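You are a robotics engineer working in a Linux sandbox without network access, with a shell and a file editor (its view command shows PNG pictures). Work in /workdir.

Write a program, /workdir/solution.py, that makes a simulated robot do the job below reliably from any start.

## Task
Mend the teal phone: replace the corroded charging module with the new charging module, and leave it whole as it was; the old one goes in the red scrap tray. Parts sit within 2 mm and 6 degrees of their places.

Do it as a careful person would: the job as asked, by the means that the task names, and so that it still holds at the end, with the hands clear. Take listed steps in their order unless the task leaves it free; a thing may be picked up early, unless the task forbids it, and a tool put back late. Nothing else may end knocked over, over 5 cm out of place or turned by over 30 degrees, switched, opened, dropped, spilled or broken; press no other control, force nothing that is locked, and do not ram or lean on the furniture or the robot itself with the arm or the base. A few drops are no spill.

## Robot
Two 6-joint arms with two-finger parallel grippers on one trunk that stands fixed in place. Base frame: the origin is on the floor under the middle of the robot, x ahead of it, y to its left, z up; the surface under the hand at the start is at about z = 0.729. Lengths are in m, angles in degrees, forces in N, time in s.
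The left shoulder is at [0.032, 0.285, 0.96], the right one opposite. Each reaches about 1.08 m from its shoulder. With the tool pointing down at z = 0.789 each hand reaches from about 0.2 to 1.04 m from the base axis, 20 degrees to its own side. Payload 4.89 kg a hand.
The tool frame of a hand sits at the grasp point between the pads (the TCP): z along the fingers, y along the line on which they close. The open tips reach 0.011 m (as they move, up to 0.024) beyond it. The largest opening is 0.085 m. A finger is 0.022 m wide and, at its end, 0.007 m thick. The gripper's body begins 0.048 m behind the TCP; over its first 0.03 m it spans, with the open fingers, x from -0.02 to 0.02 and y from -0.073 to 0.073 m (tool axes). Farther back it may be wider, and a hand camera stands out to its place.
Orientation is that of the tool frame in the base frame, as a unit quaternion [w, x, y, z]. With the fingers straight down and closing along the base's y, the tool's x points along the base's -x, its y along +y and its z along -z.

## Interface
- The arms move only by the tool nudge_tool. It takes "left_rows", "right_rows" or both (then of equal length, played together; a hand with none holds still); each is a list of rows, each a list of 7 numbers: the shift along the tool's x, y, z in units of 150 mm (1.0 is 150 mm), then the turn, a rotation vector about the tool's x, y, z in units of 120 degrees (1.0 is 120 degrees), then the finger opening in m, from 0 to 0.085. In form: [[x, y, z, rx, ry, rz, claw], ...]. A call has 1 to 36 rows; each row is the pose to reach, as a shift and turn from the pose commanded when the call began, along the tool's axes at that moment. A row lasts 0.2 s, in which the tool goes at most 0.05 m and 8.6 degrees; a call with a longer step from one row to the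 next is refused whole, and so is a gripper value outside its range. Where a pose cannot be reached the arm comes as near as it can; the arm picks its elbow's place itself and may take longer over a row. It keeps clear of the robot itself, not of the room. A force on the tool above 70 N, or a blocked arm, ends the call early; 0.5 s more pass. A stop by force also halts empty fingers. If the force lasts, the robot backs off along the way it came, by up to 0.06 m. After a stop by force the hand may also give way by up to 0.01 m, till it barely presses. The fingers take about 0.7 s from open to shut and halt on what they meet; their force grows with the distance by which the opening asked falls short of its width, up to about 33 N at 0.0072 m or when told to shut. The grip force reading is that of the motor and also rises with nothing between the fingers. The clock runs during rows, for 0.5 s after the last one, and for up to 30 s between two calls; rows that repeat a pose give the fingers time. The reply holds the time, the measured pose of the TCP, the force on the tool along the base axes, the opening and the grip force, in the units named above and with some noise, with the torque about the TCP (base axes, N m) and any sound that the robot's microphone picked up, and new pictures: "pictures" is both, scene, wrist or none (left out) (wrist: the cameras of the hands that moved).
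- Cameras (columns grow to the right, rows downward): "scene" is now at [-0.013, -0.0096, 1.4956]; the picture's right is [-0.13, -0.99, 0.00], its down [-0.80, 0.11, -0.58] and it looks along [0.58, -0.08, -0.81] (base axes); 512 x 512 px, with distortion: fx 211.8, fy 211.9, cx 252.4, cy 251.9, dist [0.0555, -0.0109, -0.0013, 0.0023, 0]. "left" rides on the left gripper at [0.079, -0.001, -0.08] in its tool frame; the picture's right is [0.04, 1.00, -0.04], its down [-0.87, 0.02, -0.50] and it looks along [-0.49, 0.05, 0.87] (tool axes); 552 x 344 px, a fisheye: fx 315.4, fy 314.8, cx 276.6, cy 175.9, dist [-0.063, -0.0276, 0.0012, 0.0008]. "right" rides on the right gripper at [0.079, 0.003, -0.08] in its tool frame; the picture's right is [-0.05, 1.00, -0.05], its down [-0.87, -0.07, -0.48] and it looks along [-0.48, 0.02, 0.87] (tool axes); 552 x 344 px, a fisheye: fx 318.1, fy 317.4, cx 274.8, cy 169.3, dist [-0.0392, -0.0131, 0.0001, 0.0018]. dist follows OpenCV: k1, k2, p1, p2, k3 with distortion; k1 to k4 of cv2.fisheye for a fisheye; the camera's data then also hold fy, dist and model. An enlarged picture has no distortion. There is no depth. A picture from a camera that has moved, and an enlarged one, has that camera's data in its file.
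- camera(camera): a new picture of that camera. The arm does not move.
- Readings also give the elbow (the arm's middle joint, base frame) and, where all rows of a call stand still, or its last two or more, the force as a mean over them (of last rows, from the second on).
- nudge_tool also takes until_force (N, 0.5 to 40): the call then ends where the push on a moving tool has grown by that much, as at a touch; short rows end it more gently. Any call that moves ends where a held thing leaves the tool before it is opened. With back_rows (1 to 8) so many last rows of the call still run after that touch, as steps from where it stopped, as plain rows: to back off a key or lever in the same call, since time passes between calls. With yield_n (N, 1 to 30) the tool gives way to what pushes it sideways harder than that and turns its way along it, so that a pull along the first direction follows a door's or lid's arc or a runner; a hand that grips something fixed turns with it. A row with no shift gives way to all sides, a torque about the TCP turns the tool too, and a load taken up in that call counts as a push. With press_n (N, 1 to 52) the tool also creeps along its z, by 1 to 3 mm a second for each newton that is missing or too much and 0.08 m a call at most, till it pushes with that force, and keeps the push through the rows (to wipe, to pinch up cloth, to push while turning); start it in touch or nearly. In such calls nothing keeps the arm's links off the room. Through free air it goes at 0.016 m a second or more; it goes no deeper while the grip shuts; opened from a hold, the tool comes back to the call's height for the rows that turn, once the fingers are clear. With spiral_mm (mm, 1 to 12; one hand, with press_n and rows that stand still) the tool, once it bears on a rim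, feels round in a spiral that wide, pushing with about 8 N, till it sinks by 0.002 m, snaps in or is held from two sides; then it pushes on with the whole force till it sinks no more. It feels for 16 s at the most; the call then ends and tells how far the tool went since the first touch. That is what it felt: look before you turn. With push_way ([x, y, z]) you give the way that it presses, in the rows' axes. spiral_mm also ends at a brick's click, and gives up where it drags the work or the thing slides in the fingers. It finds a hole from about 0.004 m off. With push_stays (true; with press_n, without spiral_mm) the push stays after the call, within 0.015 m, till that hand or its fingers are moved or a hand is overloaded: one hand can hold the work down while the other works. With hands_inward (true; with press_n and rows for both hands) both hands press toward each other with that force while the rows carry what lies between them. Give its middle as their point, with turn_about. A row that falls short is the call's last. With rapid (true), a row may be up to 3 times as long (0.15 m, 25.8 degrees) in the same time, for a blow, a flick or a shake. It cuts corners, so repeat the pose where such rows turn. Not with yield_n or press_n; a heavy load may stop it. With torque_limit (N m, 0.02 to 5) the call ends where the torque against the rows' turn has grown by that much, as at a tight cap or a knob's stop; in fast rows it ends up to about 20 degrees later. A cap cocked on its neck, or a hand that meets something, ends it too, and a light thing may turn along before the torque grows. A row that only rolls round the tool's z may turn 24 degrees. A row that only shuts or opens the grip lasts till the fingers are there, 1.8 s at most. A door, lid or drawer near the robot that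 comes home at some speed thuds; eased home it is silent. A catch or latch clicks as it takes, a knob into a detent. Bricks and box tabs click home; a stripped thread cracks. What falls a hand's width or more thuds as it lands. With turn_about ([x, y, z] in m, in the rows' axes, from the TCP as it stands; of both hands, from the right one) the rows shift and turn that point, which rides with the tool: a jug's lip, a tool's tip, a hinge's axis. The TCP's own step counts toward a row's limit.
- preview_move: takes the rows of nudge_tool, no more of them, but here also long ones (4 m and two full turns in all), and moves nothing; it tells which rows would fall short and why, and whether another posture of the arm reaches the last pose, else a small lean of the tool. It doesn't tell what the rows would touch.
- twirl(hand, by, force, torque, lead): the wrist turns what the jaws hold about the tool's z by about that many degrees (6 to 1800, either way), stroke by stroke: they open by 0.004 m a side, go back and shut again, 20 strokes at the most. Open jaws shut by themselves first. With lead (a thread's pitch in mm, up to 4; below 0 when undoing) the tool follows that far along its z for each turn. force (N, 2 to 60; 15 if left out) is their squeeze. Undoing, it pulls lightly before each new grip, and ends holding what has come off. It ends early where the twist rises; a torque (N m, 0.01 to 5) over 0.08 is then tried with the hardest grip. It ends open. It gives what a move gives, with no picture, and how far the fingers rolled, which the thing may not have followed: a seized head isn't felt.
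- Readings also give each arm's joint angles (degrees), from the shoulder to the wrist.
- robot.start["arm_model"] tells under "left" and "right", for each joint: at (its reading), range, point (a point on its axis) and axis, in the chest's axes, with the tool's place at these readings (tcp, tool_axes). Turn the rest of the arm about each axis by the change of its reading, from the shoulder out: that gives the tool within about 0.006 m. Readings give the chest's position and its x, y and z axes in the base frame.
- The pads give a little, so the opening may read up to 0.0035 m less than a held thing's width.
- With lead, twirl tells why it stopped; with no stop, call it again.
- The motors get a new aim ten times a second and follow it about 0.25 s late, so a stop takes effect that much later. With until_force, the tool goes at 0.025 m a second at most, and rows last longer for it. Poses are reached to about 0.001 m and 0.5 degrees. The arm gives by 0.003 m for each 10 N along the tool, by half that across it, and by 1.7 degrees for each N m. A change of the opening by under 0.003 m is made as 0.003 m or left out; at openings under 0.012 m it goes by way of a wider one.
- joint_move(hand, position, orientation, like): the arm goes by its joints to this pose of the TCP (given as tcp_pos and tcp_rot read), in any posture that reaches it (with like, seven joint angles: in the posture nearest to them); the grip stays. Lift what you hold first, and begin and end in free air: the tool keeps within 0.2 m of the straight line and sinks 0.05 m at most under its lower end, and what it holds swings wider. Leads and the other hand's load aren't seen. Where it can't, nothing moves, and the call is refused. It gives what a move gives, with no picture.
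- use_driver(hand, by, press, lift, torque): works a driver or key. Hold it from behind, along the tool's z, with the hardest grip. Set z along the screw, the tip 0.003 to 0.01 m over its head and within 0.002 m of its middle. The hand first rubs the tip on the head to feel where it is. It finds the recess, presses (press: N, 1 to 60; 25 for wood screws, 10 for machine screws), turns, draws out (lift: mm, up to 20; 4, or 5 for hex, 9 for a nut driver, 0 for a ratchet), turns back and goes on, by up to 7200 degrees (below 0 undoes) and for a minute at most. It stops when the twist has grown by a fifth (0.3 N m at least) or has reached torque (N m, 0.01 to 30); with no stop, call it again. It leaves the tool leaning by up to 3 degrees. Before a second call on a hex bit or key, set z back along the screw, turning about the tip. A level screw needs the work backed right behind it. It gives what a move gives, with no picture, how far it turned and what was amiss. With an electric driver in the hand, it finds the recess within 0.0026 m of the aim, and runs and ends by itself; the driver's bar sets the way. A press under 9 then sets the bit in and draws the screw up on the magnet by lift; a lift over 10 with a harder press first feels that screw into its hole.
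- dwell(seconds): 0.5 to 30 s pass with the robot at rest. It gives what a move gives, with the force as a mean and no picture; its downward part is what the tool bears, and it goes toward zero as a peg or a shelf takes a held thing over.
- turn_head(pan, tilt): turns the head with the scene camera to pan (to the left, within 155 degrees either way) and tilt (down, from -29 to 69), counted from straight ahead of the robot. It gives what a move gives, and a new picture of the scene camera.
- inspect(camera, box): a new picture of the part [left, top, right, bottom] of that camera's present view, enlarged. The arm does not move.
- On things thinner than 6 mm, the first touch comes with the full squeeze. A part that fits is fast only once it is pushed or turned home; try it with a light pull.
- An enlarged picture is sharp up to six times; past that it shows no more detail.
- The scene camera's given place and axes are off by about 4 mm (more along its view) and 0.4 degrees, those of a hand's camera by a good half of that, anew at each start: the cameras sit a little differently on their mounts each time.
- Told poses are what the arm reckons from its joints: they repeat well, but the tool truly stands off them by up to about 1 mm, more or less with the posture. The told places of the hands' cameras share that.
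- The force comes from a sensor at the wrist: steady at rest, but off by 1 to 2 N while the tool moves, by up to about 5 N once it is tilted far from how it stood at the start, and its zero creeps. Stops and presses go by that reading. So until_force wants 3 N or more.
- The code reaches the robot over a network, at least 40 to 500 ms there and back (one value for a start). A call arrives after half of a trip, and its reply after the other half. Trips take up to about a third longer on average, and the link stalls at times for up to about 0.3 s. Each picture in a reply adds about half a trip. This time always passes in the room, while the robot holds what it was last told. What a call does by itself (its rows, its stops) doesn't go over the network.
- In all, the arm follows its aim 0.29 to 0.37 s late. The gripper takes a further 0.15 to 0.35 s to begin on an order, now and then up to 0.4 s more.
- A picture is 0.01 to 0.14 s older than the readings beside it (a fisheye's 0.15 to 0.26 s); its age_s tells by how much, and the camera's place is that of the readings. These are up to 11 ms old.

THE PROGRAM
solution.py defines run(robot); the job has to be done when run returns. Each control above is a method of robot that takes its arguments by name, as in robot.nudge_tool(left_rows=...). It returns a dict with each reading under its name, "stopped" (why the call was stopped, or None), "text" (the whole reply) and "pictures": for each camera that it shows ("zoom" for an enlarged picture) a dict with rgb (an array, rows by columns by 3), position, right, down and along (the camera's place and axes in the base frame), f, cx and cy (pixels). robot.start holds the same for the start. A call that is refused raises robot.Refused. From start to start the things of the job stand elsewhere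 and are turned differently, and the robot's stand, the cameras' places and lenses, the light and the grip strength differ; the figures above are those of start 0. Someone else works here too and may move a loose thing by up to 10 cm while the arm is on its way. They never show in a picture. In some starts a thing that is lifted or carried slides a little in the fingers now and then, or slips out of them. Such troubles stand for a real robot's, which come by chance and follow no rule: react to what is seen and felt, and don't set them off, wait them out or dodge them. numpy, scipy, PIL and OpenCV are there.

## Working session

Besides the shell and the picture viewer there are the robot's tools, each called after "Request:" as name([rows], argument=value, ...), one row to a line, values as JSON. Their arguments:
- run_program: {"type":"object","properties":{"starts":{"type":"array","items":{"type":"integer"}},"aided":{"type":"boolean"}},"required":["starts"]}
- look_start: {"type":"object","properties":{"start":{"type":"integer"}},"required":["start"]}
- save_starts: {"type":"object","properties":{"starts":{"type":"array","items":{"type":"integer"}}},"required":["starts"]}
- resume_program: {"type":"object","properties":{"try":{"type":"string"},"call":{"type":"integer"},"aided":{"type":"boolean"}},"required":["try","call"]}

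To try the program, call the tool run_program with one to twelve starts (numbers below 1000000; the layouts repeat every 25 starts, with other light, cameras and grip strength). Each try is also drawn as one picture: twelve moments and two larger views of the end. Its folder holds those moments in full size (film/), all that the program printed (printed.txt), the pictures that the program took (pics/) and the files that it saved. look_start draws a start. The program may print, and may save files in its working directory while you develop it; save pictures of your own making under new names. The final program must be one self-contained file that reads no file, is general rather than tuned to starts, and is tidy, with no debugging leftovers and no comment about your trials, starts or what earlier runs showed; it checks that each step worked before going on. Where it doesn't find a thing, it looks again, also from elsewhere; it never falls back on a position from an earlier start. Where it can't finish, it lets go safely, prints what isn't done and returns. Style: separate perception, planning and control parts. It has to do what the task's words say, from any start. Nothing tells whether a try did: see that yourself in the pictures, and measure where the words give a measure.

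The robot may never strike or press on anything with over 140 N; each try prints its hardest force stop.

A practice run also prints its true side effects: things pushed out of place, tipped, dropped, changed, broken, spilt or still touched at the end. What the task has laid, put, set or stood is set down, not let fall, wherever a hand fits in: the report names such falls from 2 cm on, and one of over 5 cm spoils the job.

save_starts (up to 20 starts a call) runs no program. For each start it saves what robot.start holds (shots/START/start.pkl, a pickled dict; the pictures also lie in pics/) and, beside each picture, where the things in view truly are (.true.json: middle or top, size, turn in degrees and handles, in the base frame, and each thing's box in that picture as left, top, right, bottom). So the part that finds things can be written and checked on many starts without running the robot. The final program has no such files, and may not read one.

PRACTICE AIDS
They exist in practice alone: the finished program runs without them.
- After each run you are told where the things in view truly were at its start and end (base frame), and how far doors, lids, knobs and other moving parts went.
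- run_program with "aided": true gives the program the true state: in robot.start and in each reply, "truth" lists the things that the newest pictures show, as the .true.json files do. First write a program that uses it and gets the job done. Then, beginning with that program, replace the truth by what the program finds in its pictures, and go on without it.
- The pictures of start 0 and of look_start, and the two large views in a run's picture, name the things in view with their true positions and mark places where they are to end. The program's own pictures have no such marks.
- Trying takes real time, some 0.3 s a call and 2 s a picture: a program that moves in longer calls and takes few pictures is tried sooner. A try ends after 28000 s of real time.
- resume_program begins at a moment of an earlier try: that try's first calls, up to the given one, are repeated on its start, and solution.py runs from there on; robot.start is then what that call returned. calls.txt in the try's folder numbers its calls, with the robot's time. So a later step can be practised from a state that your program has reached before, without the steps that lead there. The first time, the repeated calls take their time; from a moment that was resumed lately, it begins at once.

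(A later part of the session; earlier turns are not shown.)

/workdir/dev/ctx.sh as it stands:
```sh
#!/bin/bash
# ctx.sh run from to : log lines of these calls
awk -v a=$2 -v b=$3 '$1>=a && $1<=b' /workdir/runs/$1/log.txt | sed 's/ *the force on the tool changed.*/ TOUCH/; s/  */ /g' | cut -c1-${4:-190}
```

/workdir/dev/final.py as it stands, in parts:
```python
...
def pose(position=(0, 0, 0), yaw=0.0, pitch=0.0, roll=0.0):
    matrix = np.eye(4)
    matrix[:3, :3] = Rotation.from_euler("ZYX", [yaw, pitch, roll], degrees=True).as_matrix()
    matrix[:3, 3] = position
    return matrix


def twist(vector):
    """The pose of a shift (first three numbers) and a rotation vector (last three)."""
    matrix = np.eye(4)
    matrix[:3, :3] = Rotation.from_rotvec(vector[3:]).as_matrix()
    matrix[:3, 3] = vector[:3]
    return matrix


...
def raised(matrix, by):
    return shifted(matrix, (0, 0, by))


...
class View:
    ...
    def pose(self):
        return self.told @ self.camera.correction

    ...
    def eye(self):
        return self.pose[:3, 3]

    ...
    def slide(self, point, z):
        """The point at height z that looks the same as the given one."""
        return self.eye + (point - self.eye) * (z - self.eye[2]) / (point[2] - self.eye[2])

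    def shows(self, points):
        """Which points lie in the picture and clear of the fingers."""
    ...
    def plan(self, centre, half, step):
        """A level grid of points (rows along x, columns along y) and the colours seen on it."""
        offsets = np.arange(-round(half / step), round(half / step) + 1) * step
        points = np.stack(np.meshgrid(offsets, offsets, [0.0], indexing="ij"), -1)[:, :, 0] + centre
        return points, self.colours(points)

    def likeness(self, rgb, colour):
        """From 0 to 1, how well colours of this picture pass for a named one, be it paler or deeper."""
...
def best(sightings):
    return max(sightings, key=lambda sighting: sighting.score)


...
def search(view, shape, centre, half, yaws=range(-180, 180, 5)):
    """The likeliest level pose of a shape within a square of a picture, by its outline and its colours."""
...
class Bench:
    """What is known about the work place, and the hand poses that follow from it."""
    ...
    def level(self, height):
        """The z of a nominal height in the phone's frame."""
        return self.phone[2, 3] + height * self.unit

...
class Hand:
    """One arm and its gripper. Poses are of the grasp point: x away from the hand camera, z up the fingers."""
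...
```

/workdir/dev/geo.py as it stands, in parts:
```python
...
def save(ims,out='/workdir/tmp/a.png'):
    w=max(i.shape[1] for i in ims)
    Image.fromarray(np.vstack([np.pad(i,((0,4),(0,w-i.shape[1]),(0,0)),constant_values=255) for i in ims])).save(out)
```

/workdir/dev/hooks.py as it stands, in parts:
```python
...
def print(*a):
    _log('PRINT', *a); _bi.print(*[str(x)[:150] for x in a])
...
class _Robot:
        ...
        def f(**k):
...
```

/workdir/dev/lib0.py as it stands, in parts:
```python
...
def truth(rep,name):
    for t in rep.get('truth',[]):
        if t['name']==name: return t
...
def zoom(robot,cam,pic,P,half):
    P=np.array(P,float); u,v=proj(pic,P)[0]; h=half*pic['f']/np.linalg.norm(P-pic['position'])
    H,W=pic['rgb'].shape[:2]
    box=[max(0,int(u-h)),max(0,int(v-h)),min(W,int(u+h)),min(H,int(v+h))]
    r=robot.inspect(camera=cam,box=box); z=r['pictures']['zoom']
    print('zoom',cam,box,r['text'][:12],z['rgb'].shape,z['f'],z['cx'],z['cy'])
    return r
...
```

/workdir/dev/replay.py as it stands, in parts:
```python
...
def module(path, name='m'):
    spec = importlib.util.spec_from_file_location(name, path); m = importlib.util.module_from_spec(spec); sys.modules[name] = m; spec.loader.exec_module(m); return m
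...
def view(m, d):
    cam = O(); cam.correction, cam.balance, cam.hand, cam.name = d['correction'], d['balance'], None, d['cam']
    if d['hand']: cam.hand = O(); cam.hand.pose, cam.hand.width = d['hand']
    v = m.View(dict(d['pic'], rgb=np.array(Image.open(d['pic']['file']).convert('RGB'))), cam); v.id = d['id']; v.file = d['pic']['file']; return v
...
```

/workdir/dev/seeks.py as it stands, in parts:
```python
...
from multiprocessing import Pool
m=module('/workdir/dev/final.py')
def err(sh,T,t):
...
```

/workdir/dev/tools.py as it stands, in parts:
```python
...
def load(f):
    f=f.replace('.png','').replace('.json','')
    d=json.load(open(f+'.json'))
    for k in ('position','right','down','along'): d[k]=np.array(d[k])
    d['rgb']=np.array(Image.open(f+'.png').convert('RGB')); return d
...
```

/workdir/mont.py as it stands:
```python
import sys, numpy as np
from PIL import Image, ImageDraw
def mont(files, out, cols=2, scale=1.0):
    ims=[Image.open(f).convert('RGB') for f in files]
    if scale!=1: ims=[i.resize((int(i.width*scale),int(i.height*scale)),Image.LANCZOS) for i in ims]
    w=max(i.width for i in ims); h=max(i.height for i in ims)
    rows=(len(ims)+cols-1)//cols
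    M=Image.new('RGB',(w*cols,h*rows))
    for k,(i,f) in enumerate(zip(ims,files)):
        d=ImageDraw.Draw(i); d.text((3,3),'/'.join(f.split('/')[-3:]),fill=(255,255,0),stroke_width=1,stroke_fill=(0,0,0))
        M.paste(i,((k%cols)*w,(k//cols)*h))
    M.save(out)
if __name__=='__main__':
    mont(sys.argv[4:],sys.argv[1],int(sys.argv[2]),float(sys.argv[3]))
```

```bash
cd /workdir && dev/ctx.sh 025_start56 134 146 170 | grep -v "fit " ; dev/ctx.sh 025_start56 134 146 170 | grep "fit " | awk '{print}' | sort -k8 -r | head -3;  echo; dev/ctx.sh 025_start58 103 114 170 | grep -v "fit "
```

```text
134 251.3 mv tip (-53.6 -0.2 18.8 | 89.9 0.2 0.0) err [-0.3 -0.05 -0.2 ] w 23.6/18.5 g 16 f [ 0.1 0.2 -1.1] heard: pop 
134 251.3 -carry
134 251.3 DROP corroded module []
135 258.6 mv tip (3.2 -190.5 17.5 | -74.8 0.3 0.3) err [0. 0. 0.] w 18.8/18.5 g 0 f [ 0.2 0.3 -0.1] ft the tool
135 258.6 PRINT Trying again: TEST DROP: the held thing left the tool
135 258.6 -let_go
136 260.3 mv tip (3.2 -190.5 18.0 | -74.8 0.3 0.3) err [ 0. -0. 0.] w 27.6/27.5 g 0 f [0.3 0.2 0. ] 
137 261.2 mv tip (2.9 -190.5 29.6 | -74.8 0.3 0.3) err [ 0.3 -0. 0.4] w 27.6/27.5 g 0 f [-0.1 0.6 -0.4] 
137 261.2 == scrap corroded module
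138 263.7 mv tip (2.9 -191.0 42.8 | -74.8 -0.2 0.1) err [ 0.18 -0.38 0.4 ] w 39.5/39.5 g 0 f [-0.7 0.8 -1.1] 
139 263.7 -hunt corroded module
139 263.7 -seek corroded module
140 270.7 mv tip (3.1 -231.4 139.6 | 89.6 0.5 0.2) err [-0.16 0. 0.2 ] w 85.1/85.0 g 0 f [ 0.4 0.2 -0.2] 
141 270.7 search corroded module 28 score 0.13 (629.2 -86.2 730.3 | 165.0 0.0 0.0)
141 270.7 search corroded module 28 score 0.12 (634.2 -94.6 741.9 | 165.0 0.0 0.0)
141 270.7 search corroded module 28 score 0.11 (639.4 -103.8 755.0 | 165.0 0.0 0.0)
141 270.7 search corroded module 28 score 0.10 (643.4 -112.3 765.3 | 160.0 0.0 0.0)
142 276.8 mv tip (-133.8 -306.6 294.7 | -15.1 0.2 0.3) err [-1.1 0.3 -0.5] w 85.1/85.0 g 0 f [-0.2 -0.1 0.3] 
143 276.8 search corroded module 29 score 0.23 (553.6 28.7 737.9 | 15.0 0.0 0.0)
144 278.7 mv tip (-134.8 -306.1 294.9 | -14.9 0.3 -0.2) err [ 0. 0. -0.7] w 85.1/85.0 g 0 f [ 0.1 0.3 -0.2] 
145 278.7 search corroded module 30 score 0.18 (450.1 -148.0 737.9 | 15.0 0.0 0.0)
146 280.5 mv tip (-134.8 -306.1 294.9 | -14.9 -0.1 -0.3) err [ 0.1 0. -0.7] w 85.1/85.0 g 0 f [0.1 0.5 0. ] 
141 270.7 fit corroded module [28] score 0.23 seat (24.7 -122.1 -16.9 | 153.5 -8.6 3.3) chg (-0.4 0.7 1.7 | 0.2 0.9 1.1) vs truth [-57.92 51.9 -18.6 ] yaw -49.2 tilt 85
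141 270.7 fit corroded module [28] score 0.22 seat (24.6 -121.7 -17.5 | 153.7 -9.1 3.4) chg (-0.1 0.4 1.1 | 0.4 10.4 1.3) vs truth [-58.1 52.23 -19.13] yaw -49.0 tilt 85
141 270.7 fit corroded module [28] score 0.22 seat (24.3 -121.2 -18.5 | 153.2 -9.5 2.2) chg (0.9 -0.2 0.1 | 3.3 10.5 3.3) vs truth [-58.51 52.75 -20.13] yaw -49.5 tilt 85

103 204.5 mv tip (29.3 0.2 20.1 | -0.2 0.0 -0.1) err [-0.21 -0.15 0.39] w 14.4/9.4 g 25 f [ 0. 0.4 -1.1] heard: pop 
103 204.5 -carry
103 204.5 DROP link strip []
104 209.7 mv tip (-170.2 -131.3 19.3 | -0.1 -0.2 0.1) err [0. 0. 0.] w 8.9/9.4 g 0 f [ 0.3 0.1 -0.2] ft the tool
104 209.7 PRINT Trying again: TEST DROP: the held thing left the tool
104 209.7 -let_go
105 211.6 mv tip (-170.2 -131.3 19.5 | -0.1 -0.2 0.1) err [0. 0. 0.] w 20.8/20.4 g 0 f [ 0.3 0.3 -0.4] 
106 212.6 mv tip (-170.2 -131.4 31.7 | -0.1 -0.2 0.1) err [-0.1 0.1 -0.2] w 20.8/20.4 g 0 f [ 0. 0.2 -0.8] 
106 212.6 == take_out link strip
107 214.6 mv tip (-170.5 -131.3 44.4 | -0.1 0.3 0.2) err [-0.31 0.15 -0.11] w 30.7/30.4 g 0 f [-0.1 -0.7 -0.4] 
108 214.6 -hunt link strip
108 214.6 -seek link strip
109 218.5 mv tip (-210.3 -130.9 141.6 | -0.2 0.2 -0.3) err [-0.18 -0.31 -0.04] w 84.8/85.0 g 0 f [ 0.3 -0.6 -1. ] 
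110 218.5 search link strip 23 score 0.11 (550.0 -167.7 731.2 | -155.0 0.0 0.0)
110 218.5 search link strip 23 score 0.11 (527.2 -153.9 742.4 | -90.0 0.0 0.0)
110 218.5 search link strip 23 score 0.11 (550.6 -164.7 754.9 | -140.0 0.0 0.0)
110 218.5 search link strip 23 score 0.11 (514.8 -228.1 764.7 | -95.0 0.0 0.0)
111 223.2 mv tip (-153.0 -215.5 297.1 | -13.9 -0.1 0.1) err [-0.7 0.1 0.1] w 84.8/85.0 g 0 f [-0.7 -0.2 -0.2] 
112 223.2 search link strip 24 score 0.18 (681.8 -58.9 738.5 | -160.0 0.0 0.0)
113 225.3 mv tip (-153.3 -215.0 297.1 | -14.4 -0.1 0.1) err [-0.3 -0.3 0.1] w 84.8/85.0 g 0 f [-0.5 0.4 0.2] 
114 225.3 search link strip 25 score 0.17 (551.4 -178.1 738.5 | -175.0 0.0 0.0)
```

```bash
cd /workdir && ls runs/025_start50/pics | head -40 | tr '\n' ' '; echo; cat > dev/pic.py <<'E'
"""pic.py cols scale run:id ... -> /tmp/o.png"""
import sys,glob; sys.path.insert(0,'/workdir')
from mont import mont
fs=[]
for a in sys.argv[3:]:
    r,i=a.split(':'); z=sorted(glob.glob('/workdir/runs/%s/pics/*zoom.png'%r),key=lambda f:int(f.split('/')[-1].split('_')[0])); fs.append(z[int(i)-1])
mont(fs,'/tmp/o.png',int(sys.argv[1]),float(sys.argv[2]))
E
python3 dev/pic.py 3 0.7 025_start50:44 025_start51:58 025_start53:122 025_start53:123 025_start56:28 025_start58:23
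```

```text
000_left.json 000_left.png 000_right.json 000_right.png 000_scene.json 000_scene.png 004_scene.json 004_scene.png 005_zoom.json 005_zoom.png 008_zoom.json 008_zoom.png 010_zoom.json 010_zoom.png 013_zoom.json 013_zoom.png 016_zoom.json 016_zoom.png 018_zoom.json 018_zoom.png 027_zoom.json 027_zoom.png 028_zoom.json 028_zoom.png 031_zoom.json 031_zoom.png 045_zoom.json 045_zoom.png 048_zoom.json 048_zoom.png 050_zoom.json 050_zoom.png 061_zoom.json 061_zoom.png 072_zoom.json 072_zoom.png 082_zoom.json 082_zoom.png 092_zoom.json 092_zoom.png 
```

View /tmp/o.png

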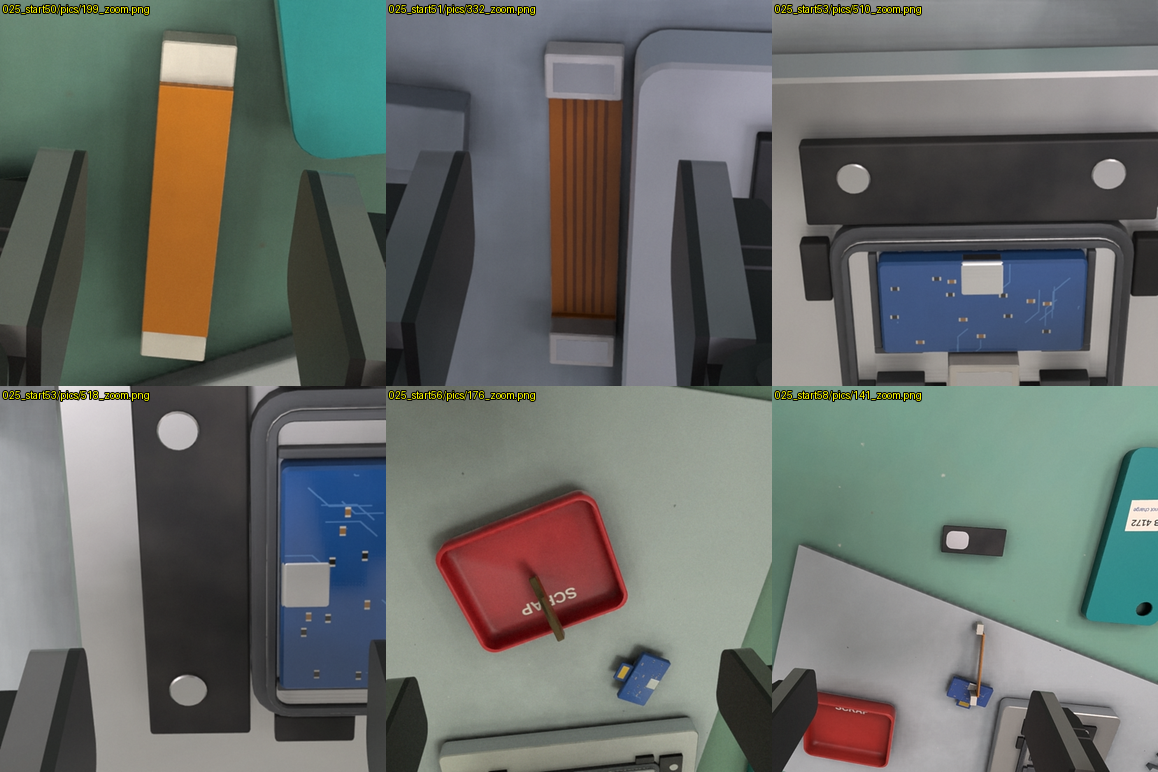

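```bash
cd /workdir && cat > dev/pic.py <<'E'
"""pic.py cols scale run:call ... -> /tmp/o.png"""
import sys,glob; sys.path.insert(0,'/workdir')
from mont import mont
mont(['/workdir/runs/%s/pics/%03d_zoom.png'%(a.split(':')[0],int(a.split(':')[1])) for a in sys.argv[3:]],'/tmp/o.png',int(sys.argv[1]),float(sys.argv[2]))
E
ls runs/025_start53/pics | grep zoom.png | tr '\n' ' ' | sed 's/_zoom.png//g'; echo; dev/ctx.sh 025_start53 328 380 150 | grep -E "search|seek|hunt|PRINT|grasp" | head -60; sed -n 1,40p dev/replay.py
```

```text
005 008 010 013 016 019 027 028 031 045 047 050 060 070 084 086 089 097 107 119 122 124 133 143 155 157 160 169 179 186 196 208 210 212 214 223 225 235 237 246 248 256 257 265 267 270 272 274 281 290 307 319 321 323 325 327 329 332 334 336 338 340 342 344 353 361 374 385 387 390 392 394 396 398 400 402 405 407 409 411 413 415 417 419 421 424 426 428 430 432 439 442 444 446 448 450 452 454 456 458 461 463 465 467 469 471 473 475 477 479 482 484 486 488 490 492 494 496 499 501 503 510 518 526 534 536 538 540 543 545 547 549 551 553 555 557 559 561 563 565 567 570 572 574 576 578 580 582 584 586 588 590 593 595 597 599 601 603 605 607 609 611 613 615 618 620 622 624 
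329 584.0 PRINT Trying again: TEST DROP: the held thing left the tool
333 588.6 -hunt speaker box
333 588.6 -seek speaker box
335 591.8 search speaker box 69 score 0.46 (623.1 20.5 746.2 | -170.0 0.0 0.0)
335 591.8 search speaker box 69 score 0.49 (623.6 -2.4 756.9 | 5.0 0.0 0.0)
335 591.8 search speaker box 69 score 0.53 (617.4 0.8 769.0 | 5.0 0.0 0.0)
335 591.8 search speaker box 69 score 0.52 (611.1 13.5 778.5 | -170.0 0.0 0.0)
339 600.5 search speaker box 71 score 0.51 (709.4 10.0 753.2 | -80.0 0.0 0.0)
339 600.5 -seek speaker box
341 605.7 search speaker box 72 score 0.44 (697.3 3.0 746.2 | 100.0 0.0 0.0)
341 605.7 search speaker box 72 score 0.45 (694.5 1.3 756.9 | 95.0 0.0 0.0)
341 605.7 search speaker box 72 score 0.49 (685.9 35.7 769.0 | -80.0 0.0 0.0)
341 605.7 search speaker box 72 score 0.50 (681.2 33.2 778.5 | -80.0 0.0 0.0)
345 616.2 search speaker box 74 score 0.19 (481.1 -133.5 753.2 | 10.0 0.0 0.0)
347 618.1 search speaker box 75 score 0.55 (577.6 54.4 753.2 | -10.0 0.0 0.0)
347 618.1 -seek speaker box
349 623.5 search speaker box 76 score 0.52 (632.4 -5.0 746.2 | 10.0 0.0 0.0)
349 623.5 search speaker box 76 score 0.50 (623.5 -1.7 756.9 | 10.0 0.0 0.0)
349 623.5 search speaker box 76 score 0.49 (613.0 2.3 769.0 | 10.0 0.0 0.0)
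349 623.5 search speaker box 76 score 0.49 (607.4 4.9 778.5 | 5.0 0.0 0.0)
353 632.2 search speaker box 78 score 0.57 (578.2 54.4 753.2 | -10.0 0.0 0.0)
353 632.2 -seek speaker box
355 637.7 search speaker box 79 score 0.51 (632.0 -5.0 746.2 | 10.0 0.0 0.0)
355 637.7 search speaker box 79 score 0.49 (622.5 -2.6 756.9 | 10.0 0.0 0.0)
355 637.7 search speaker box 79 score 0.50 (614.7 2.3 769.0 | 5.0 0.0 0.0)
355 637.7 search speaker box 79 score 0.50 (605.8 15.8 778.5 | -170.0 0.0 0.0)
359 646.3 search speaker box 81 score 0.05 (572.5 -262.3 753.2 | 10.0 0.0 0.0)
361 648.2 search speaker box 82 score 0.05 (571.4 -262.3 753.2 | 10.0 0.0 0.0)
363 650.1 search speaker box 83 score 0.31 (757.5 285.3 753.2 | -180.0 0.0 0.0)
365 652.0 search speaker box 84 score 0.05 (547.8 225.4 753.2 | 170.0 0.0 0.0)
365 652.0 -seek speaker box
365 652.0 -seek speaker box
367 656.7 search speaker box 85 score 0.18 (481.7 -141.4 746.2 | 5.0 0.0 0.0)
367 656.7 search speaker box 85 score 0.21 (494.1 -133.0 756.9 | -80.0 0.0 0.0)
367 656.7 search speaker box 85 score 0.24 (487.1 -134.1 769.0 | -80.0 0.0 0.0)
367 656.7 search speaker box 85 score 0.15 (478.3 -134.9 778.5 | -80.0 0.0 0.0)
369 663.0 -seek speaker box
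371 667.9 search speaker box 87 score 0.05 (567.9 -276.1 746.2 | 25.0 0.0 0.0)
371 667.9 search speaker box 87 score 0.05 (562.5 -275.3 756.9 | 25.0 0.0 0.0)
371 667.9 search speaker box 87 score 0.05 (558.0 -274.7 769.0 | 20.0 0.0 0.0)
371 667.9 search speaker box 87 score 0.05 (550.7 -273.8 778.5 | 25.0 0.0 0.0)
371 667.9 -seek overturned speaker box
373 673.2 search overturned speaker box 88 score 0.77 (626.5 14.7 746.2 | -175.0 0.0 0.0)
373 673.2 search overturned speaker box 88 score 0.74 (624.4 -1.4 756.9 | -170.0 0.0 0.0)
373 673.2 search overturned speaker box 88 score 0.79 (619.1 14.4 769.0 | -170.0 0.0 0.0)
373 673.2 search overturned speaker box 88 score 0.77 (614.5 12.7 778.5 | -170.0 0.0 0.0)
377 681.6 -grasp overturned speaker box
380 688.9 PRINT Trying again: the fingers do not get down beside the overturned speaker box
"""Offline replay of a recorded run: cases(run) -> list of fit/search inputs usable with the current source."""
import pickle, glob, sys, os, importlib.util, numpy as np, cv2, tempfile
from PIL import Image
np.set_printoptions(precision=2, suppress=True, linewidth=220)
def module(path, name='m'):
    spec = importlib.util.spec_from_file_location(name, path); m = importlib.util.module_from_spec(spec); sys.modules[name] = m; spec.loader.exec_module(m); return m
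class End(BaseException): pass
class Fake:
    class Refused(Exception): pass
    def __init__(s, run):
        st, s.calls = pickle.load(open(run + '/calls.pkl', 'rb')); s.i = 0
        s.zooms = sorted(glob.glob(run + '/pics/*_zoom.png'), key=lambda f: int(os.path.basename(f).split('_')[0])); s.z = 0
        s.start = s.fill(st)
    def fill(s, r):
        r = dict(r); r['pictures'] = {k: dict(v) for k, v in r['pictures'].items()}
        for k, p in r['pictures'].items():
            if k == 'zoom':
                p['file'] = s.zooms[s.z]; p['rgb'] = np.array(Image.open(s.zooms[s.z]).convert('RGB')); s.z += 1
            else: p['rgb'] = np.zeros(p['rgb'], np.uint8)
        return r
    def __getattr__(s, n):
        def f(**k):
            if s.i >= len(s.calls): raise End()
            m, _, r = s.calls[s.i]; s.i += 1
            assert m == n, (m, n, s.i)
            if isinstance(r, str): raise s.Refused(r)
            return s.fill(r)
        return f
def cases(run):
    run = os.path.abspath(run); cache = run + '/cases.pkl'
    if os.path.exists(cache): return pickle.load(open(cache, 'rb'))
    m = module(run + '/solution.py', 'old'); out = []; m._DROPS = 0
    init = m.View.__init__
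    def vinit(v, picture, camera, *a, **k):
        init(v, picture, camera, *a, **k); v.pic = {k: x for k, x in picture.items() if k != 'rgb'}
        v.handstate = (camera.hand.pose, camera.hand.width) if camera.hand else None
    m.View.__init__ = vinit
    vd = lambda v: dict(pic=v.pic, hand=v.handstate, correction=v.camera.correction.copy(), balance=v.camera.balance.copy(), id=v.id, cam=v.camera.name)
    def rec(name):
        old = getattr(m, name)
```

```bash
cd /workdir && cat > dev/pic.py <<'E'
"""pic.py cols scale run:id ... -> /tmp/o.png"""
import sys,glob; sys.path.insert(0,'/workdir')
from mont import mont
fs=[]
for a in sys.argv[3:]:
    r,i=a.split(':'); z=sorted(glob.glob('/workdir/runs/%s/pics/*zoom.png'%r),key=lambda f:int(f.split('/')[-1].split('_')[0])); fs.append(z[int(i)-1])
mont(fs,'/tmp/o.png',int(sys.argv[1]),float(sys.argv[2]))
E
cat > dev/best.sh <<'E'
#!/bin/bash
# best.sh run from to [cols]: log lines, of the fits of a call only the best; no moves
awk -v a=$2 -v b=$3 '$1>=a && $1<=b' /workdir/runs/$1/log.txt | python3 -c "
import sys,re
b=None
def fl():
    global b
    if b: print(b[2][:${4:-170}])
    b=None
for l in sys.stdin:
    l=re.sub(' +',' ',l.strip()); w=l.split()
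    if len(w)<3 or w[2].startswith('mv'): continue
    if w[2] in('fit','search'):
        k=(w[0],w[2],re.search(r'[\[ ]\d[\d, ]*\]? score',l).group()); s=float(l.split('score ')[1].split()[0])
        if b and b[0]!=k: fl()
        if not b or s>b[1]: b=(k,s,l)
    else: fl(); print(l[:${4:-170}])
fl()"
E
chmod +x dev/best.sh; dev/best.sh 025_start59 140 160; dev/best.sh 025_start59 216 224;  dev/best.sh 025_start59 550 562; dev/best.sh 025_start59 618 622
```

```text
140 273.1 fit corroded module [30] score 0.89 seat (139.8 -182.2 12.7 | -178.4 -0.1 -0.0) chg (-0.1 0.6 -0.6 | 0.2 -0.1 -0.0) vs truth [-0.18 0.59 -0.09] yaw 0.1 tilt 0
140 273.1 slide corroded module (-0.1 0.6 -0.6 | 0.2 -0.1 -0.0)
140 273.1 -lower
144 282.3 rest 0.2
148 288.1 fit corroded module [31] score 0.71 seat (134.9 -195.6 -18.6 | -109.7 -1.5 0.4) chg (0.2 0.3 -0.9 | -0.9 -1.6 0.5) vs truth [ 0.46 0.05 -1.33] yaw -1.2 tilt 0
148 288.1 -hunt corroded module
148 288.1 -seek corroded module
150 294.0 search corroded module 32 score 0.63 (717.2 -123.3 741.3 | -110.0 0.0 0.0)
150 294.0 fit corroded module [32] score 0.84 seat (135.0 -199.2 -10.4 | -108.8 -4.3 0.0) chg (3.5 2.2 7.5 | -0.4 -4.3 0.0) vs truth [ 0.4 -3.68 7.07] yaw -0.4 tilt 0
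152 300.7 fit corroded module [32, 33] score 0.48 seat (134.6 -197.5 -13.8 | -108.9 -1.8 0.5) chg (-1.3 -0.9 -3.5 | -0.1 -7.5 0.5) vs truth [ 0.12 -1.8 3.54] yaw -0.4 til
152 300.7 fit corroded module [33] score 0.57 seat (135.9 -195.6 -17.4 | -109.2 -2.4 1.6) chg (-2.1 0.7 -3.2 | -0.7 -0.6 2.3) vs truth [ 1.49 -0.02 -0.08] yaw -0.7 tilt 0
154 304.9 search corroded module 34 score 0.58 (722.2 -123.5 737.5 | -110.0 0.0 0.0)
154 304.9 -seek corroded module
156 310.6 search corroded module 35 score 0.64 (717.1 -123.4 741.3 | -110.0 0.0 0.0)
156 310.6 fit corroded module [35] score 0.84 seat (133.7 -193.4 -21.4 | -108.5 4.0 -1.0) chg (4.5 -1.2 7.6 | 1.3 3.8 19.0) vs truth [-0.61 2.48 -4.58] yaw -0.0 tilt 0
158 317.6 fit corroded module [35, 36] score 0.49 seat (134.6 -197.3 -14.2 | -108.5 -1.8 -0.6) chg (-2.0 -0.4 -3.6 | 0.7 2.5 9.6) vs truth [ 0.15 -1.64 3.06] yaw -0.0 til
158 317.6 fit corroded module [36] score 0.53 seat (135.7 -195.7 -17.3 | -108.9 -1.0 1.0) chg (-2.0 0.5 -3.0 | -0.4 0.7 1.6) vs truth [ 1.26 -0.02 -0.06] yaw -0.4 tilt 0
160 321.7 search corroded module 37 score 0.18 (482.7 -107.5 737.5 | 0.0 0.0 0.0)
216 435.5 fit overturned corroded module [64, 65] score 0.33 seat (-155.2 73.2 8.9 | -1.7 23.3 -1.9) chg (-1.2 -0.6 1.3 | -4.8 12.5 -4.7) vs truth(old) [-277.5 280.54 24.
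216 435.5 fit overturned corroded module [65] score 0.44 seat (-154.7 73.1 8.5 | -3.1 25.5 -3.2) chg (0.6 -0.1 -0.1 | -1.1 2.3 -0.8) vs truth(old) [-277.13 280.32 23.98] 
216 435.5 -seek overturned corroded module
216 435.5 PRINT Trying again: the corroded module is not to be seen
216 435.5 -let_go
216 435.5 == scrap corroded module
218 440.8 fit corroded module [66] score 0.82 seat (134.6 -195.6 -17.8 | -108.8 -0.2 -0.8) chg (0.2 0.0 -0.0 | 0.0 -0.2 -0.7) vs truth [ 0.2 0.16 -0.63] yaw -0.3 tilt 0
220 445.2 tray 67 score 0.79 (723.8 -123.6 742.9 | 75.0 0.0 0.0) [[0.721, -0.122, 0.743], -103.0]
220 445.2 == put_in new module
220 445.2 -hunt new module
222 449.2 search new module 68 score 0.74 (624.5 -43.9 737.5 | 15.0 0.0 0.0)
222 449.2 -seek new module
224 453.3 search new module 69 score 0.76 (618.0 -43.1 741.3 | 15.0 0.0 0.0)
224 453.3 fit new module [69] score 0.97 seat (30.9 -117.8 -13.8 | 16.9 0.3 -0.1) chg (-2.8 1.6 17.2 | 0.4 20.3 0.1) vs truth [-0.53 0.1 0.3 ] yaw 0.4 tilt 0
551 1043.5 proud -0.2
552 1044.5 == scrap corroded module
554 1048.7 fit corroded module [122] score 0.70 seat (135.0 -195.3 -18.7 | -109.7 -1.4 0.4) chg (-0.4 0.3 -0.9 | -0.8 -1.4 0.4) vs truth [ 0.54 0.39 -1.42] yaw -1.2 tilt 
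554 1048.7 -hunt corroded module
554 1048.7 -seek corroded module
556 1054.9 search corroded module 123 score 0.64 (717.8 -123.5 741.3 | -110.0 0.0 0.0)
556 1054.9 fit corroded module [123] score 0.84 seat (135.3 -199.1 -10.5 | -108.8 -4.5 -0.1) chg (3.2 1.7 7.5 | -0.4 -4.5 -0.1) vs truth [ 0.71 -3.53 7.05] yaw -0.4 tilt 
558 1061.5 fit corroded module [123, 124] score 0.49 seat (134.9 -196.9 -14.6 | -108.7 -1.6 -0.2) chg (-2.3 -0.4 -4.2 | 0.6 2.8 9.9) vs truth [ 0.41 -1.24 2.69] yaw -0.2 
558 1061.5 fit corroded module [124] score 0.59 seat (136.0 -195.5 -17.1 | -109.0 -6.3 1.7) chg (-1.8 0.7 -2.4 | -0.3 -4.7 1.8) vs truth [ 1.6 -0.04 0.59] yaw -0.4 tilt 0
560 1065.6 search corroded module 125 score 0.61 (722.2 -123.5 737.5 | -110.0 0.0 0.0)
560 1065.6 -seek corroded module
562 1071.3 search corroded module 126 score 0.64 (717.8 -123.4 741.3 | -110.0 0.0 0.0)
562 1071.3 fit corroded module [126] score 0.83 seat (135.5 -199.2 -10.8 | -108.7 -4.4 -0.2) chg (3.4 2.0 7.2 | -0.3 -4.4 -0.2) vs truth [ 0.9 -3.63 6.75] yaw -0.3 tilt 0
618 1181.8 fit overturned corroded module [153, 154] score 0.48 seat (137.1 -194.4 -23.2 | -113.7 -5.0 7.4) chg (3.5 -1.4 6.6 | -1.5 6.8 -4.1) vs truth [ 2.52 1.09 -5.58]
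618 1181.8 fit overturned corroded module [154] score 0.70 seat (136.6 -195.8 -22.4 | -109.4 -1.1 5.1) chg (1.5 0.2 0.6 | 3.8 4.4 -1.9) vs truth [ 2.31 -0.2 -5.17] yaw -0
618 1181.8 PRINT Trying again: the corroded module is not to be seen
618 1181.8 -let_go
618 1181.8 == scrap corroded module
620 1185.1 fit corroded module [155] score 0.82 seat (134.5 -195.1 -17.8 | -108.9 -0.3 -0.5) chg (-0.4 -0.3 -0.0 | -0.0 -0.3 -0.5) vs truth [ 0.11 0.61 -0.64] yaw -0.4 ti
622 1189.4 tray 156 score 0.79 (723.7 -123.2 742.9 | 80.0 0.0 0.0) [[0.721, -0.122, 0.743], -103.0]
622 1189.4 PRINT The phone is mended and the corroded module lies in the scrap tray.
622 1189.4 -let_go
```

```bash
cd /workdir && python3 dev/pic.py 4 0.6 025_start59:31 025_start59:32 025_start59:33 025_start59:66; sed -n 40,100p dev/replay.py
```

```text
        old = getattr(m, name)
        def new(views, *a, **k):
            r = old(views, *a, **k); b = m._S['rep'].bench
            p = m._name(a[0]) if isinstance(a[0], m.Shape) else None
            t = m._S['truth'].get(m._TN[p.name]) if p else None
            fr = sys._getframe(1); callers = []
            while fr is not None: callers.append(fr.f_code.co_name); fr = fr.f_back
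            out.append(dict(kind=name, run=os.path.basename(run), call=m._S['call'], views=[vd(v) for v in (views if isinstance(views, list) else [views])], part=p.name if p else None,
                            args=[x for x in a if not isinstance(x, m.Shape)], kw=k, scale=b.scale if b else None, phone=b.phone if b else None, callers=[c for c in callers if c not in ('new', '<genexpr>', '<listcomp>')][:4],
                            truth=t[0] if t else None, fresh=bool(t) and t[1] == m._S['call'], alltruth={k: v[0] for k, v in m._S['truth'].items()},
                            pose=getattr(r, 'pose', None), score=getattr(r, 'score', None)))
            return r
        setattr(m, name, new)
    for n in ('fit', 'search', 'find_tray', 'find_screw', 'find_free_mat'):
        if hasattr(m, n): rec(n)
    cwd = os.getcwd(); os.chdir(tempfile.mkdtemp()); so = sys.stdout; sys.stdout = open(os.devnull, 'w')
    try: m._run(m._Robot(Fake(run)))
    except End: pass
    finally: os.chdir(cwd); sys.stdout = so
    pickle.dump(out, open(cache, 'wb')); return out
class O: pass
def view(m, d):
    cam = O(); cam.correction, cam.balance, cam.hand, cam.name = d['correction'], d['balance'], None, d['cam']
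    if d['hand']: cam.hand = O(); cam.hand.pose, cam.hand.width = d['hand']
    v = m.View(dict(d['pic'], rgb=np.array(Image.open(d['pic']['file']).convert('RGB'))), cam); v.id = d['id']; v.file = d['pic']['file']; return v
def part(m, name): return next(p for p in (*m.STACK, m.OLD_MODULE, m.NEW_MODULE) if p.name == name)
def ps(T):
    from scipy.spatial.transform import Rotation
    return '(%5.1f %5.1f %5.1f |%5.1f %4.1f %4.1f)' % (*(T[:3, 3] * 1000), *Rotation.from_matrix(T[:3, :3]).as_euler('ZYX', degrees=True))
def draw(m, v, shape, poses, k=1):
    im = np.array(Image.open(v.file).convert('RGB')); im = cv2.resize(im, None, fx=k, fy=k)
    for T, c in zip(poses, ((0, 255, 0), (255, 0, 255), (0, 255, 255))):
        for p in v.project(m.apply(T, shape.points)): cv2.circle(im, tuple(int(x) for x in ((p + .5) * k - .5) * 16), 24, c, -1, cv2.LINE_AA, 4)
    return im
```

View /tmp/o.png

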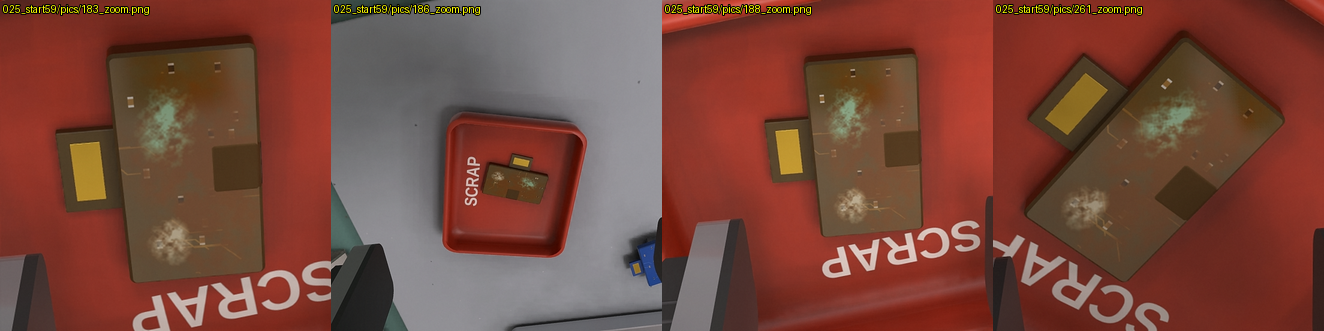

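```bash
cd /workdir && cat dev/drops.py | head -30; python3 dev/drops.py runs/01[0-9]_* runs/02[05]_* 2>&1 | cut -c1-170 | grep -v TEST | head -50
```

```text
"""list drops of runs: where the part landed and how many seeks it took"""
import sys; sys.path.insert(0,'/workdir/dev')
from replay import *
import re
for run in sys.argv[1:]:
    L=open(run+'/log.txt').read().splitlines()
    for i,l in enumerate(L):
        if 'PRINT Trying' in l and 'left the tool' in l:
            j=next((k for k in range(i+1,len(L)) if '-grasp' in L[k] or 'PRINT' in L[k] or '-turn_over' in L[k]),len(L)-1)
            seg=L[i:j]; f=[x for x in seg if ' fit ' in x]; n=sum('-seek' in x for x in seg)
            nxt=next((x for x in L[j:j+14] if 'PRINT' in x),'')
            if not f: continue
            s=re.sub(r'chg \([^)]*\)','',f[-1]); tilt=int(s.split()[-1]) if 'tilt' in s else -1; sc=float(re.search(r'score (\S+)',s)[1])
            if n>1 or tilt>8 or nxt or sc<0.85 or os.environ.get('ALL'): print(run[5:],l.split()[0],'T' if 'TEST' in l else 'REAL','seeks',n,' '.join(s.split()[3:]),nxt[30:70])
013_start0 232 REAL seeks 0 back cover [43] score 0.89 seat (-0.2 0.3 0.6 | 0.0 0.3 0.1) vs truth [ 0.22 0.26 -0.58] yaw 0.4 tilt 0 stopped in row 6 (right hand): the hel
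013_start0 257 REAL seeks 0 back cover [46] score 0.75 seat (0.6 0.3 0.5 | -0.0 0.3 0.2) vs truth [ 0.89 0.09 -0.69] yaw 0.4 tilt 0 stopped in row 6 (right hand): the hel
013_start0 282 REAL seeks 0 back cover [49] score 0.84 seat (-0.5 -0.2 0.4 | 0.0 0.3 0.0) vs truth [-0.24 -0.12 -0.78] yaw 0.4 tilt 0 stopped in row 6 (right hand): the h
013_start0 307 REAL seeks 0 back cover [52] score 0.92 seat (-0.3 0.3 0.6 | 0.0 0.3 0.1) vs truth [ 0.12 0.29 -0.61] yaw 0.4 tilt 0 stopped in row 5 (right hand): the hel
013_start0 331 REAL seeks 0 back cover [55] score 0.90 seat (0.2 0.1 0.6 | 0.0 0.0 0.1) vs truth [ 0.47 -0.04 -0.64] yaw 0.4 tilt 0 stopped in row 6 (right hand): the hel
015_start0 74 REAL seeks 2 back cover [76] score 0.97 seat (-175.0 -157.6 -29.4 | 0.0 -0.0 -0.0) vs truth [-0.04 0.52 -0.52] yaw 0.4 tilt 0 ended and the corroded module 
016_start1 191 REAL seeks 1 battery [38, 39] score 0.95 seat (-102.0 74.9 -14.2 | 2.0 0.0 -24.6) vs truth [ 0.17 -0.22 0.6 ] yaw 0.0 tilt 25 
016_start4 41 REAL seeks 2 battery [17, 18] score 0.89 seat (-32.7 72.8 -12.7 | -13.8 -5.3 -21.1) vs truth [ 0.17 -1.23 0.2 ] yaw 0.9 tilt 22 the fingers do not get down 
018_start4 41 REAL seeks 1 battery [13, 14] score 0.94 seat (-28.6 55.2 -6.5 | -14.3 -2.9 -12.6) vs truth [ 0.27 -1.19 0.24] yaw 0.1 tilt 13 
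020_start26 30 T seeks 2 back cover [14, 15] score 0.96 seat (-55.9 0.7 2.4 | 0.7 -5.9 -0.5) vs truth [ 0.17 -0.54 0.37] yaw -0.3 tilt 6 
020_start26 66 T seeks 1 battery [19, 20] score 0.94 seat (-115.5 -72.1 -13.6 | 0.8 -12.6 11.5) vs truth [0.93 0.41 0.3 ] yaw -0.8 tilt 16 
020_start26 155 T seeks 1 corroded module [34, 35] score 0.80 seat (-0.0 0.1 1.8 | -0.9 0.2 -2.4) vs truth [ 0.09 -0.25 0.81] yaw 0.1 tilt 0 the scrap tray is no longer w
020_start27 29 T seeks 2 back cover [14, 15] score 0.94 seat (-28.0 -0.5 0.8 | -0.5 -1.5 0.2) vs truth [ 0.85 0.24 -0.14] yaw -0.4 tilt 1 
020_start27 123 T seeks 2 link strip [33, 34] score 0.89 seat (-131.8 147.1 -21.8 | 179.6 13.0 1.5) vs truth [ 0.33 -0.37 0.99] yaw -179.5 tilt 12 
020_start27 161 T seeks 1 corroded module [38, 39] score 0.86 seat (17.3 -83.4 -23.1 | 1.3 -0.3 0.5) vs truth [ 0.29 0.67 -1. ] yaw -0.6 tilt 0 the scrap tray is no longe
020_start27 260 T seeks 2 link strip [62, 63] score 0.96 seat (-111.9 137.4 -22.3 | 179.8 -0.0 0.4) vs truth [-0.04 0.26 -0.6 ] yaw 179.9 tilt 0 
020_start27 309 T seeks 8 speaker box [91, 92] score 0.23 seat (235.3 -133.2 1.3 | -87.5 8.8 20.7) vs truth(old) [389.84 106.51 22.98] yaw -89.0 tilt 0 the speaker box is
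020_start28 30 T seeks 2 back cover [14, 15] score 0.63 seat (-8.4 -0.2 4.0 | -0.8 -4.6 -0.1) vs truth [ 0.46 0.5 -0.32] yaw -0.2 tilt 4 
020_start28 66 T seeks 4 battery [34] score 0.28 seat (63.7 121.8 -7.2 | -6.1 -6.1 0.3) vs truth(old) [123.64 231.79 8.28] yaw 168.5 tilt 168 the battery is not to be see
020_start31 58 T seeks 1 battery [16, 17] score 0.80 seat (-50.1 -57.9 -6.9 | 1.5 -0.3 10.4) vs truth [ 0.59 -0.91 -1.07] yaw -0.6 tilt 10 
020_start31 103 T seeks 1 link strip [23, 24] score 0.65 seat (-151.5 -43.2 -23.2 | -177.1 2.9 1.2) vs truth [ 0.24 -0.53 2.47] yaw 179.8 tilt 7 
020_start31 132 T seeks 1 corroded module [28, 29] score 0.83 seat (36.5 -97.1 -16.8 | -67.1 13.5 -11.2) vs truth [ 0.49 -0.33 -0.79] yaw -1.8 tilt 18 
020_start31 173 T seeks 2 new module [42, 43] score 0.98 seat (-4.9 -108.4 -14.3 | -26.1 0.7 -0.2) vs truth [-0.12 -0.3 0.63] yaw -0.2 tilt 0 
020_start31 223 T seeks 3 link strip [61, 62] score 0.89 seat (-121.2 -33.4 -14.2 | 169.3 26.4 -4.3) vs truth [ 0.37 -0.83 -0.18] yaw 179.3 tilt 27 
020_start31 364 T seeks 2 back cover [81, 82] score 0.97 seat (-182.5 18.8 -25.4 | 1.2 -3.1 -0.4) vs truth [ 0.26 -0.31 -0.47] yaw 0.1 tilt 3 stopped in row 4 (right hand
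020_start32 29 REAL seeks 1 back cover [11, 12] score 0.75 seat (-0.2 -0.1 0.9 | 0.3 -0.2 0.0) vs truth [-0.42 -0.35 -1.28] yaw -0.1 tilt 0 
020_start32 58 T seeks 1 battery [16, 17] score 0.78 seat (-0.5 0.1 1.0 | 0.3 -0.2 0.0) vs truth [-0.53 0.09 -1.44] yaw 0.0 tilt 0 
020_start32 87 T seeks 2 speaker box [24, 25] score 0.76 seat (-67.8 -160.2 -23.7 | 11.2 -19.7 0.7) vs truth [-1.96 -0.23 1.7 ] yaw 0.0 tilt 27 
020_start32 124 T seeks 1 link strip [29, 30] score 0.70 seat (-83.2 45.5 -5.7 | -0.2 -0.2 0.3) vs truth [ 0.35 0.15 -1.25] yaw 0.4 tilt 0 
020_start32 164 T seeks 2 corroded module [46, 47] score 0.88 seat (42.3 -89.7 -16.1 | -26.1 13.8 -10.9) vs truth [-0.11 -0.65 -1.19] yaw -1.1 tilt 17 the fingers do not 
020_start32 295 T seeks 2 link strip [73, 74] score 0.90 seat (-90.9 49.4 -5.9 | 0.0 -0.1 -0.4) vs truth [-0.34 -0.5 -1.43] yaw -0.3 tilt 0 
020_start32 344 T seeks 1 speaker box [79, 80] score 0.80 seat (-73.1 -173.7 -28.2 | 2.4 0.4 0.8) vs truth [-0.63 -0.21 0.92] yaw 0.1 tilt 0 
020_start32 450 T seeks 2 back cover [101, 102] score 0.95 seat (-85.3 -3.4 -1.0 | 2.4 -8.3 -0.6) vs truth [-0.47 0.37 -1.15] yaw -0.0 tilt 9 
025_start50 29 T seeks 1 back cover [12] score 0.97 seat (-99.9 -34.7 -6.5 | 1.2 -12.1 17.4) vs truth [-1.14 -0.12 0.26] yaw -1.5 tilt 21 
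025_start50 75 T seeks 1 speaker box [19] score 0.98 seat (-5.1 -29.6 -0.0 | 21.4 -1.4 10.8) vs truth [-0.24 -0.4 -0.26] yaw 0.0 tilt 11 
025_start50 105 T seeks 6 overturned link strip [43] score 0.90 seat (-122.8 -159.7 -30.7 | -12.1 0.4 -0.1) vs truth(old) [-165.18 -115.59 -47.67] yaw -12.6 tilt 1 the fi
025_start51 103 T seeks 1 link strip [24] score 0.93 seat (-110.3 -124.2 -22.9 | -14.1 -1.0 -0.4) vs truth [-0.67 0.72 -2.01] yaw -0.0 tilt 0 the fingers do not get down 
025_start51 153 T seeks 1 corroded module [34] score 0.97 seat (17.8 -65.8 -12.3 | -1.8 -2.1 37.6) vs truth [-0.9 0.42 -1.31] yaw -1.1 tilt 35 the fingers did not close o
025_start51 265 T seeks 1 link strip [57] score 0.86 seat (-54.8 -65.7 -21.9 | -179.7 0.3 -0.8) vs truth [-0.27 0.43 -0.99] yaw -179.7 tilt 0 the fingers do not get down 
025_start52 29 T seeks 1 back cover [12] score 0.99 seat (-104.3 3.0 -5.5 | -0.5 -18.0 0.2) vs truth [ 0.24 -0.69 -0.29] yaw -0.3 tilt 18 
025_start52 89 T seeks 8 overturned speaker box [42] score 0.98 seat (-79.2 65.1 -22.7 | -171.9 0.3 0.4) vs truth [ 0.39 -0.16 -0.45] yaw -179.7 tilt 180 
025_start52 263 T seeks 2 new module [76] score 0.98 seat (-26.0 -76.9 -14.2 | -7.0 2.8 24.2) vs truth [-0.23 -0.46 -1.19] yaw 0.6 tilt 24 the fingers did not close on th
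025_start52 425 T seeks 1 battery [97] score 0.93 seat (-171.4 -101.2 -25.1 | 3.0 -10.3 -2.1) vs truth [-0.34 -0.24 -0.38] yaw -0.0 tilt 10 
025_start53 89 T seeks 1 speaker box [22] score 0.94 seat (-18.0 17.8 -1.5 | -23.1 -16.7 -4.7) vs truth [-1.3 0.45 -1.53] yaw 0.9 tilt 17 
025_start53 119 T seeks 1 link strip [27] score 0.82 seat (-1.6 -0.4 3.3 | 179.7 -1.1 0.4) vs truth [-2.34 -0.07 1.51] yaw -179.6 tilt 0 the fingers did not close on the 
025_start53 165 T seeks 1 corroded module [34] score 0.93 seat (15.8 -91.1 -20.6 | -24.9 0.4 -0.3) vs truth [-1.34 0.33 -0.88] yaw -0.2 tilt 0 the fingers do not get down
025_start53 267 T seeks 2 link strip [64] score 0.98 seat (-108.9 -32.5 -11.2 | -177.6 21.7 0.9) vs truth [-1.2 0.22 -1.73] yaw 179.9 tilt 21 
025_start53 329 T seeks 8 overturned speaker box [90] score 0.78 seat (-21.7 -1.6 -10.8 | 180.0 -18.8 -0.4) vs truth(old) [ 41.5 -38.85 2.19] yaw -161.4 tilt 90 the finge
025_start54 30 T seeks 1 back cover [12] score 0.99 seat (-72.5 14.3 3.1 | 3.2 -6.0 -10.0) vs truth [ 0.17 0.1 -0.27] yaw 0.4 tilt 12 
025_start54 89 T seeks 1 speaker box [22] score 0.93 seat (-16.1 21.1 -1.0 | -21.1 -16.2 -4.8) vs truth [ 0.5 -0.47 -0.02] yaw -0.1 tilt 17 
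```

```bash
cd /workdir && sed -i 's/^def part(m, name): .*/def part(m, name): return next(p for p in m.OTHER_SIDE if p.name == name)/' dev/replay.py && cat > dev/views.py <<'E'
"""views(run) -> {id: dict} straight from calls.pkl and the log, without replaying the program"""
import sys; sys.path.insert(0,'/workdir/dev')
from replay import *
import re
def views(m, run):
    run='/workdir/runs/'+run; st,calls=pickle.load(open(run+'/calls.pkl','rb')); L=open(run+'/log.txt').read()
    z=sorted(glob.glob(run+'/pics/*_zoom.png'),key=lambda f:int(os.path.basename(f).split('_')[0]))
    P=lambda s:(lambda v:m.pose(np.array(v[:3])/1000,*v[3:]))([float(x) for x in s.replace('|',' ').split()])
    s=re.findall(r'survey \d+ \((.*?)\) scale (\S+) cam \((.*?)\)',L)[-1]; phone,scale,corr=P(s[0]),float(s[1]),P(s[2])
    phone=m.raised(phone,float(re.findall(r'touch_off (\S+)',L)[-1])/1000)
    bal={n:np.array(b.split(),float) for n,b in re.findall(r'balance (\w+) \[(.*?)\]',L)}
    out={}; last=st; truth={}
    for n,k,r in calls:
        if 'right_tcp_pos' in r: last=r
        for t in r.get('truth',[]): truth[t['name']]=t
        if n=='inspect':
            w,x,y,zz=last['right_tcp_rot']; hp=m.twist(np.r_[last['right_tcp_pos'],m.Rotation.from_quat([x,y,zz,w]).as_rotvec()])@m.Hand.TOOL_AXES
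            c=k['camera']; i=len(out)+1
            out[i]=dict(pic=dict(r['pictures']['zoom'],file=z[i-1]),hand=(hp,last['right_gripper_width']) if c=='right' else None,correction=corr if c=='right' else np.eye(4),balance=bal[c],id=i,cam=c,truth=dict(truth),now={t['name']:t for t in r.get('truth',[])})
    return out,m.Bench(phone,scale,np.array([0.032,-0.285,0.96]))
E
cat > dev/patch.py <<'E'
import sys; sys.path.insert(0,'/workdir/dev')
from views import *
m=module('/workdir/dev/final.py'); ims=[]
for a in sys.argv[1:]:
    r,i,c=a.split(':'); V,b=views(m,r); v=view(m,V[int(i)])
    z=b.level(m.BOARD_LEVEL+10); centre=v.slide(v.eye+v.pose[:3,2],z)
    g,rgb=v.plan(centre,0.13,0.0008); k=v.likeness(rgb,c)*v.shows(g.reshape(-1,3)).reshape(g.shape[:2])
    ims.append(np.vstack([np.clip(rgb,0,255),np.repeat(k[...,None],3,2)*255]).astype(np.uint8))
Image.fromarray(np.hstack(ims)).save('/tmp/o.png')
E
python3 dev/patch.py 025_start56:28:brown 025_start58:23:orange 025_start53:69:black 025_start53:76:black
```

```text
(no output)
```

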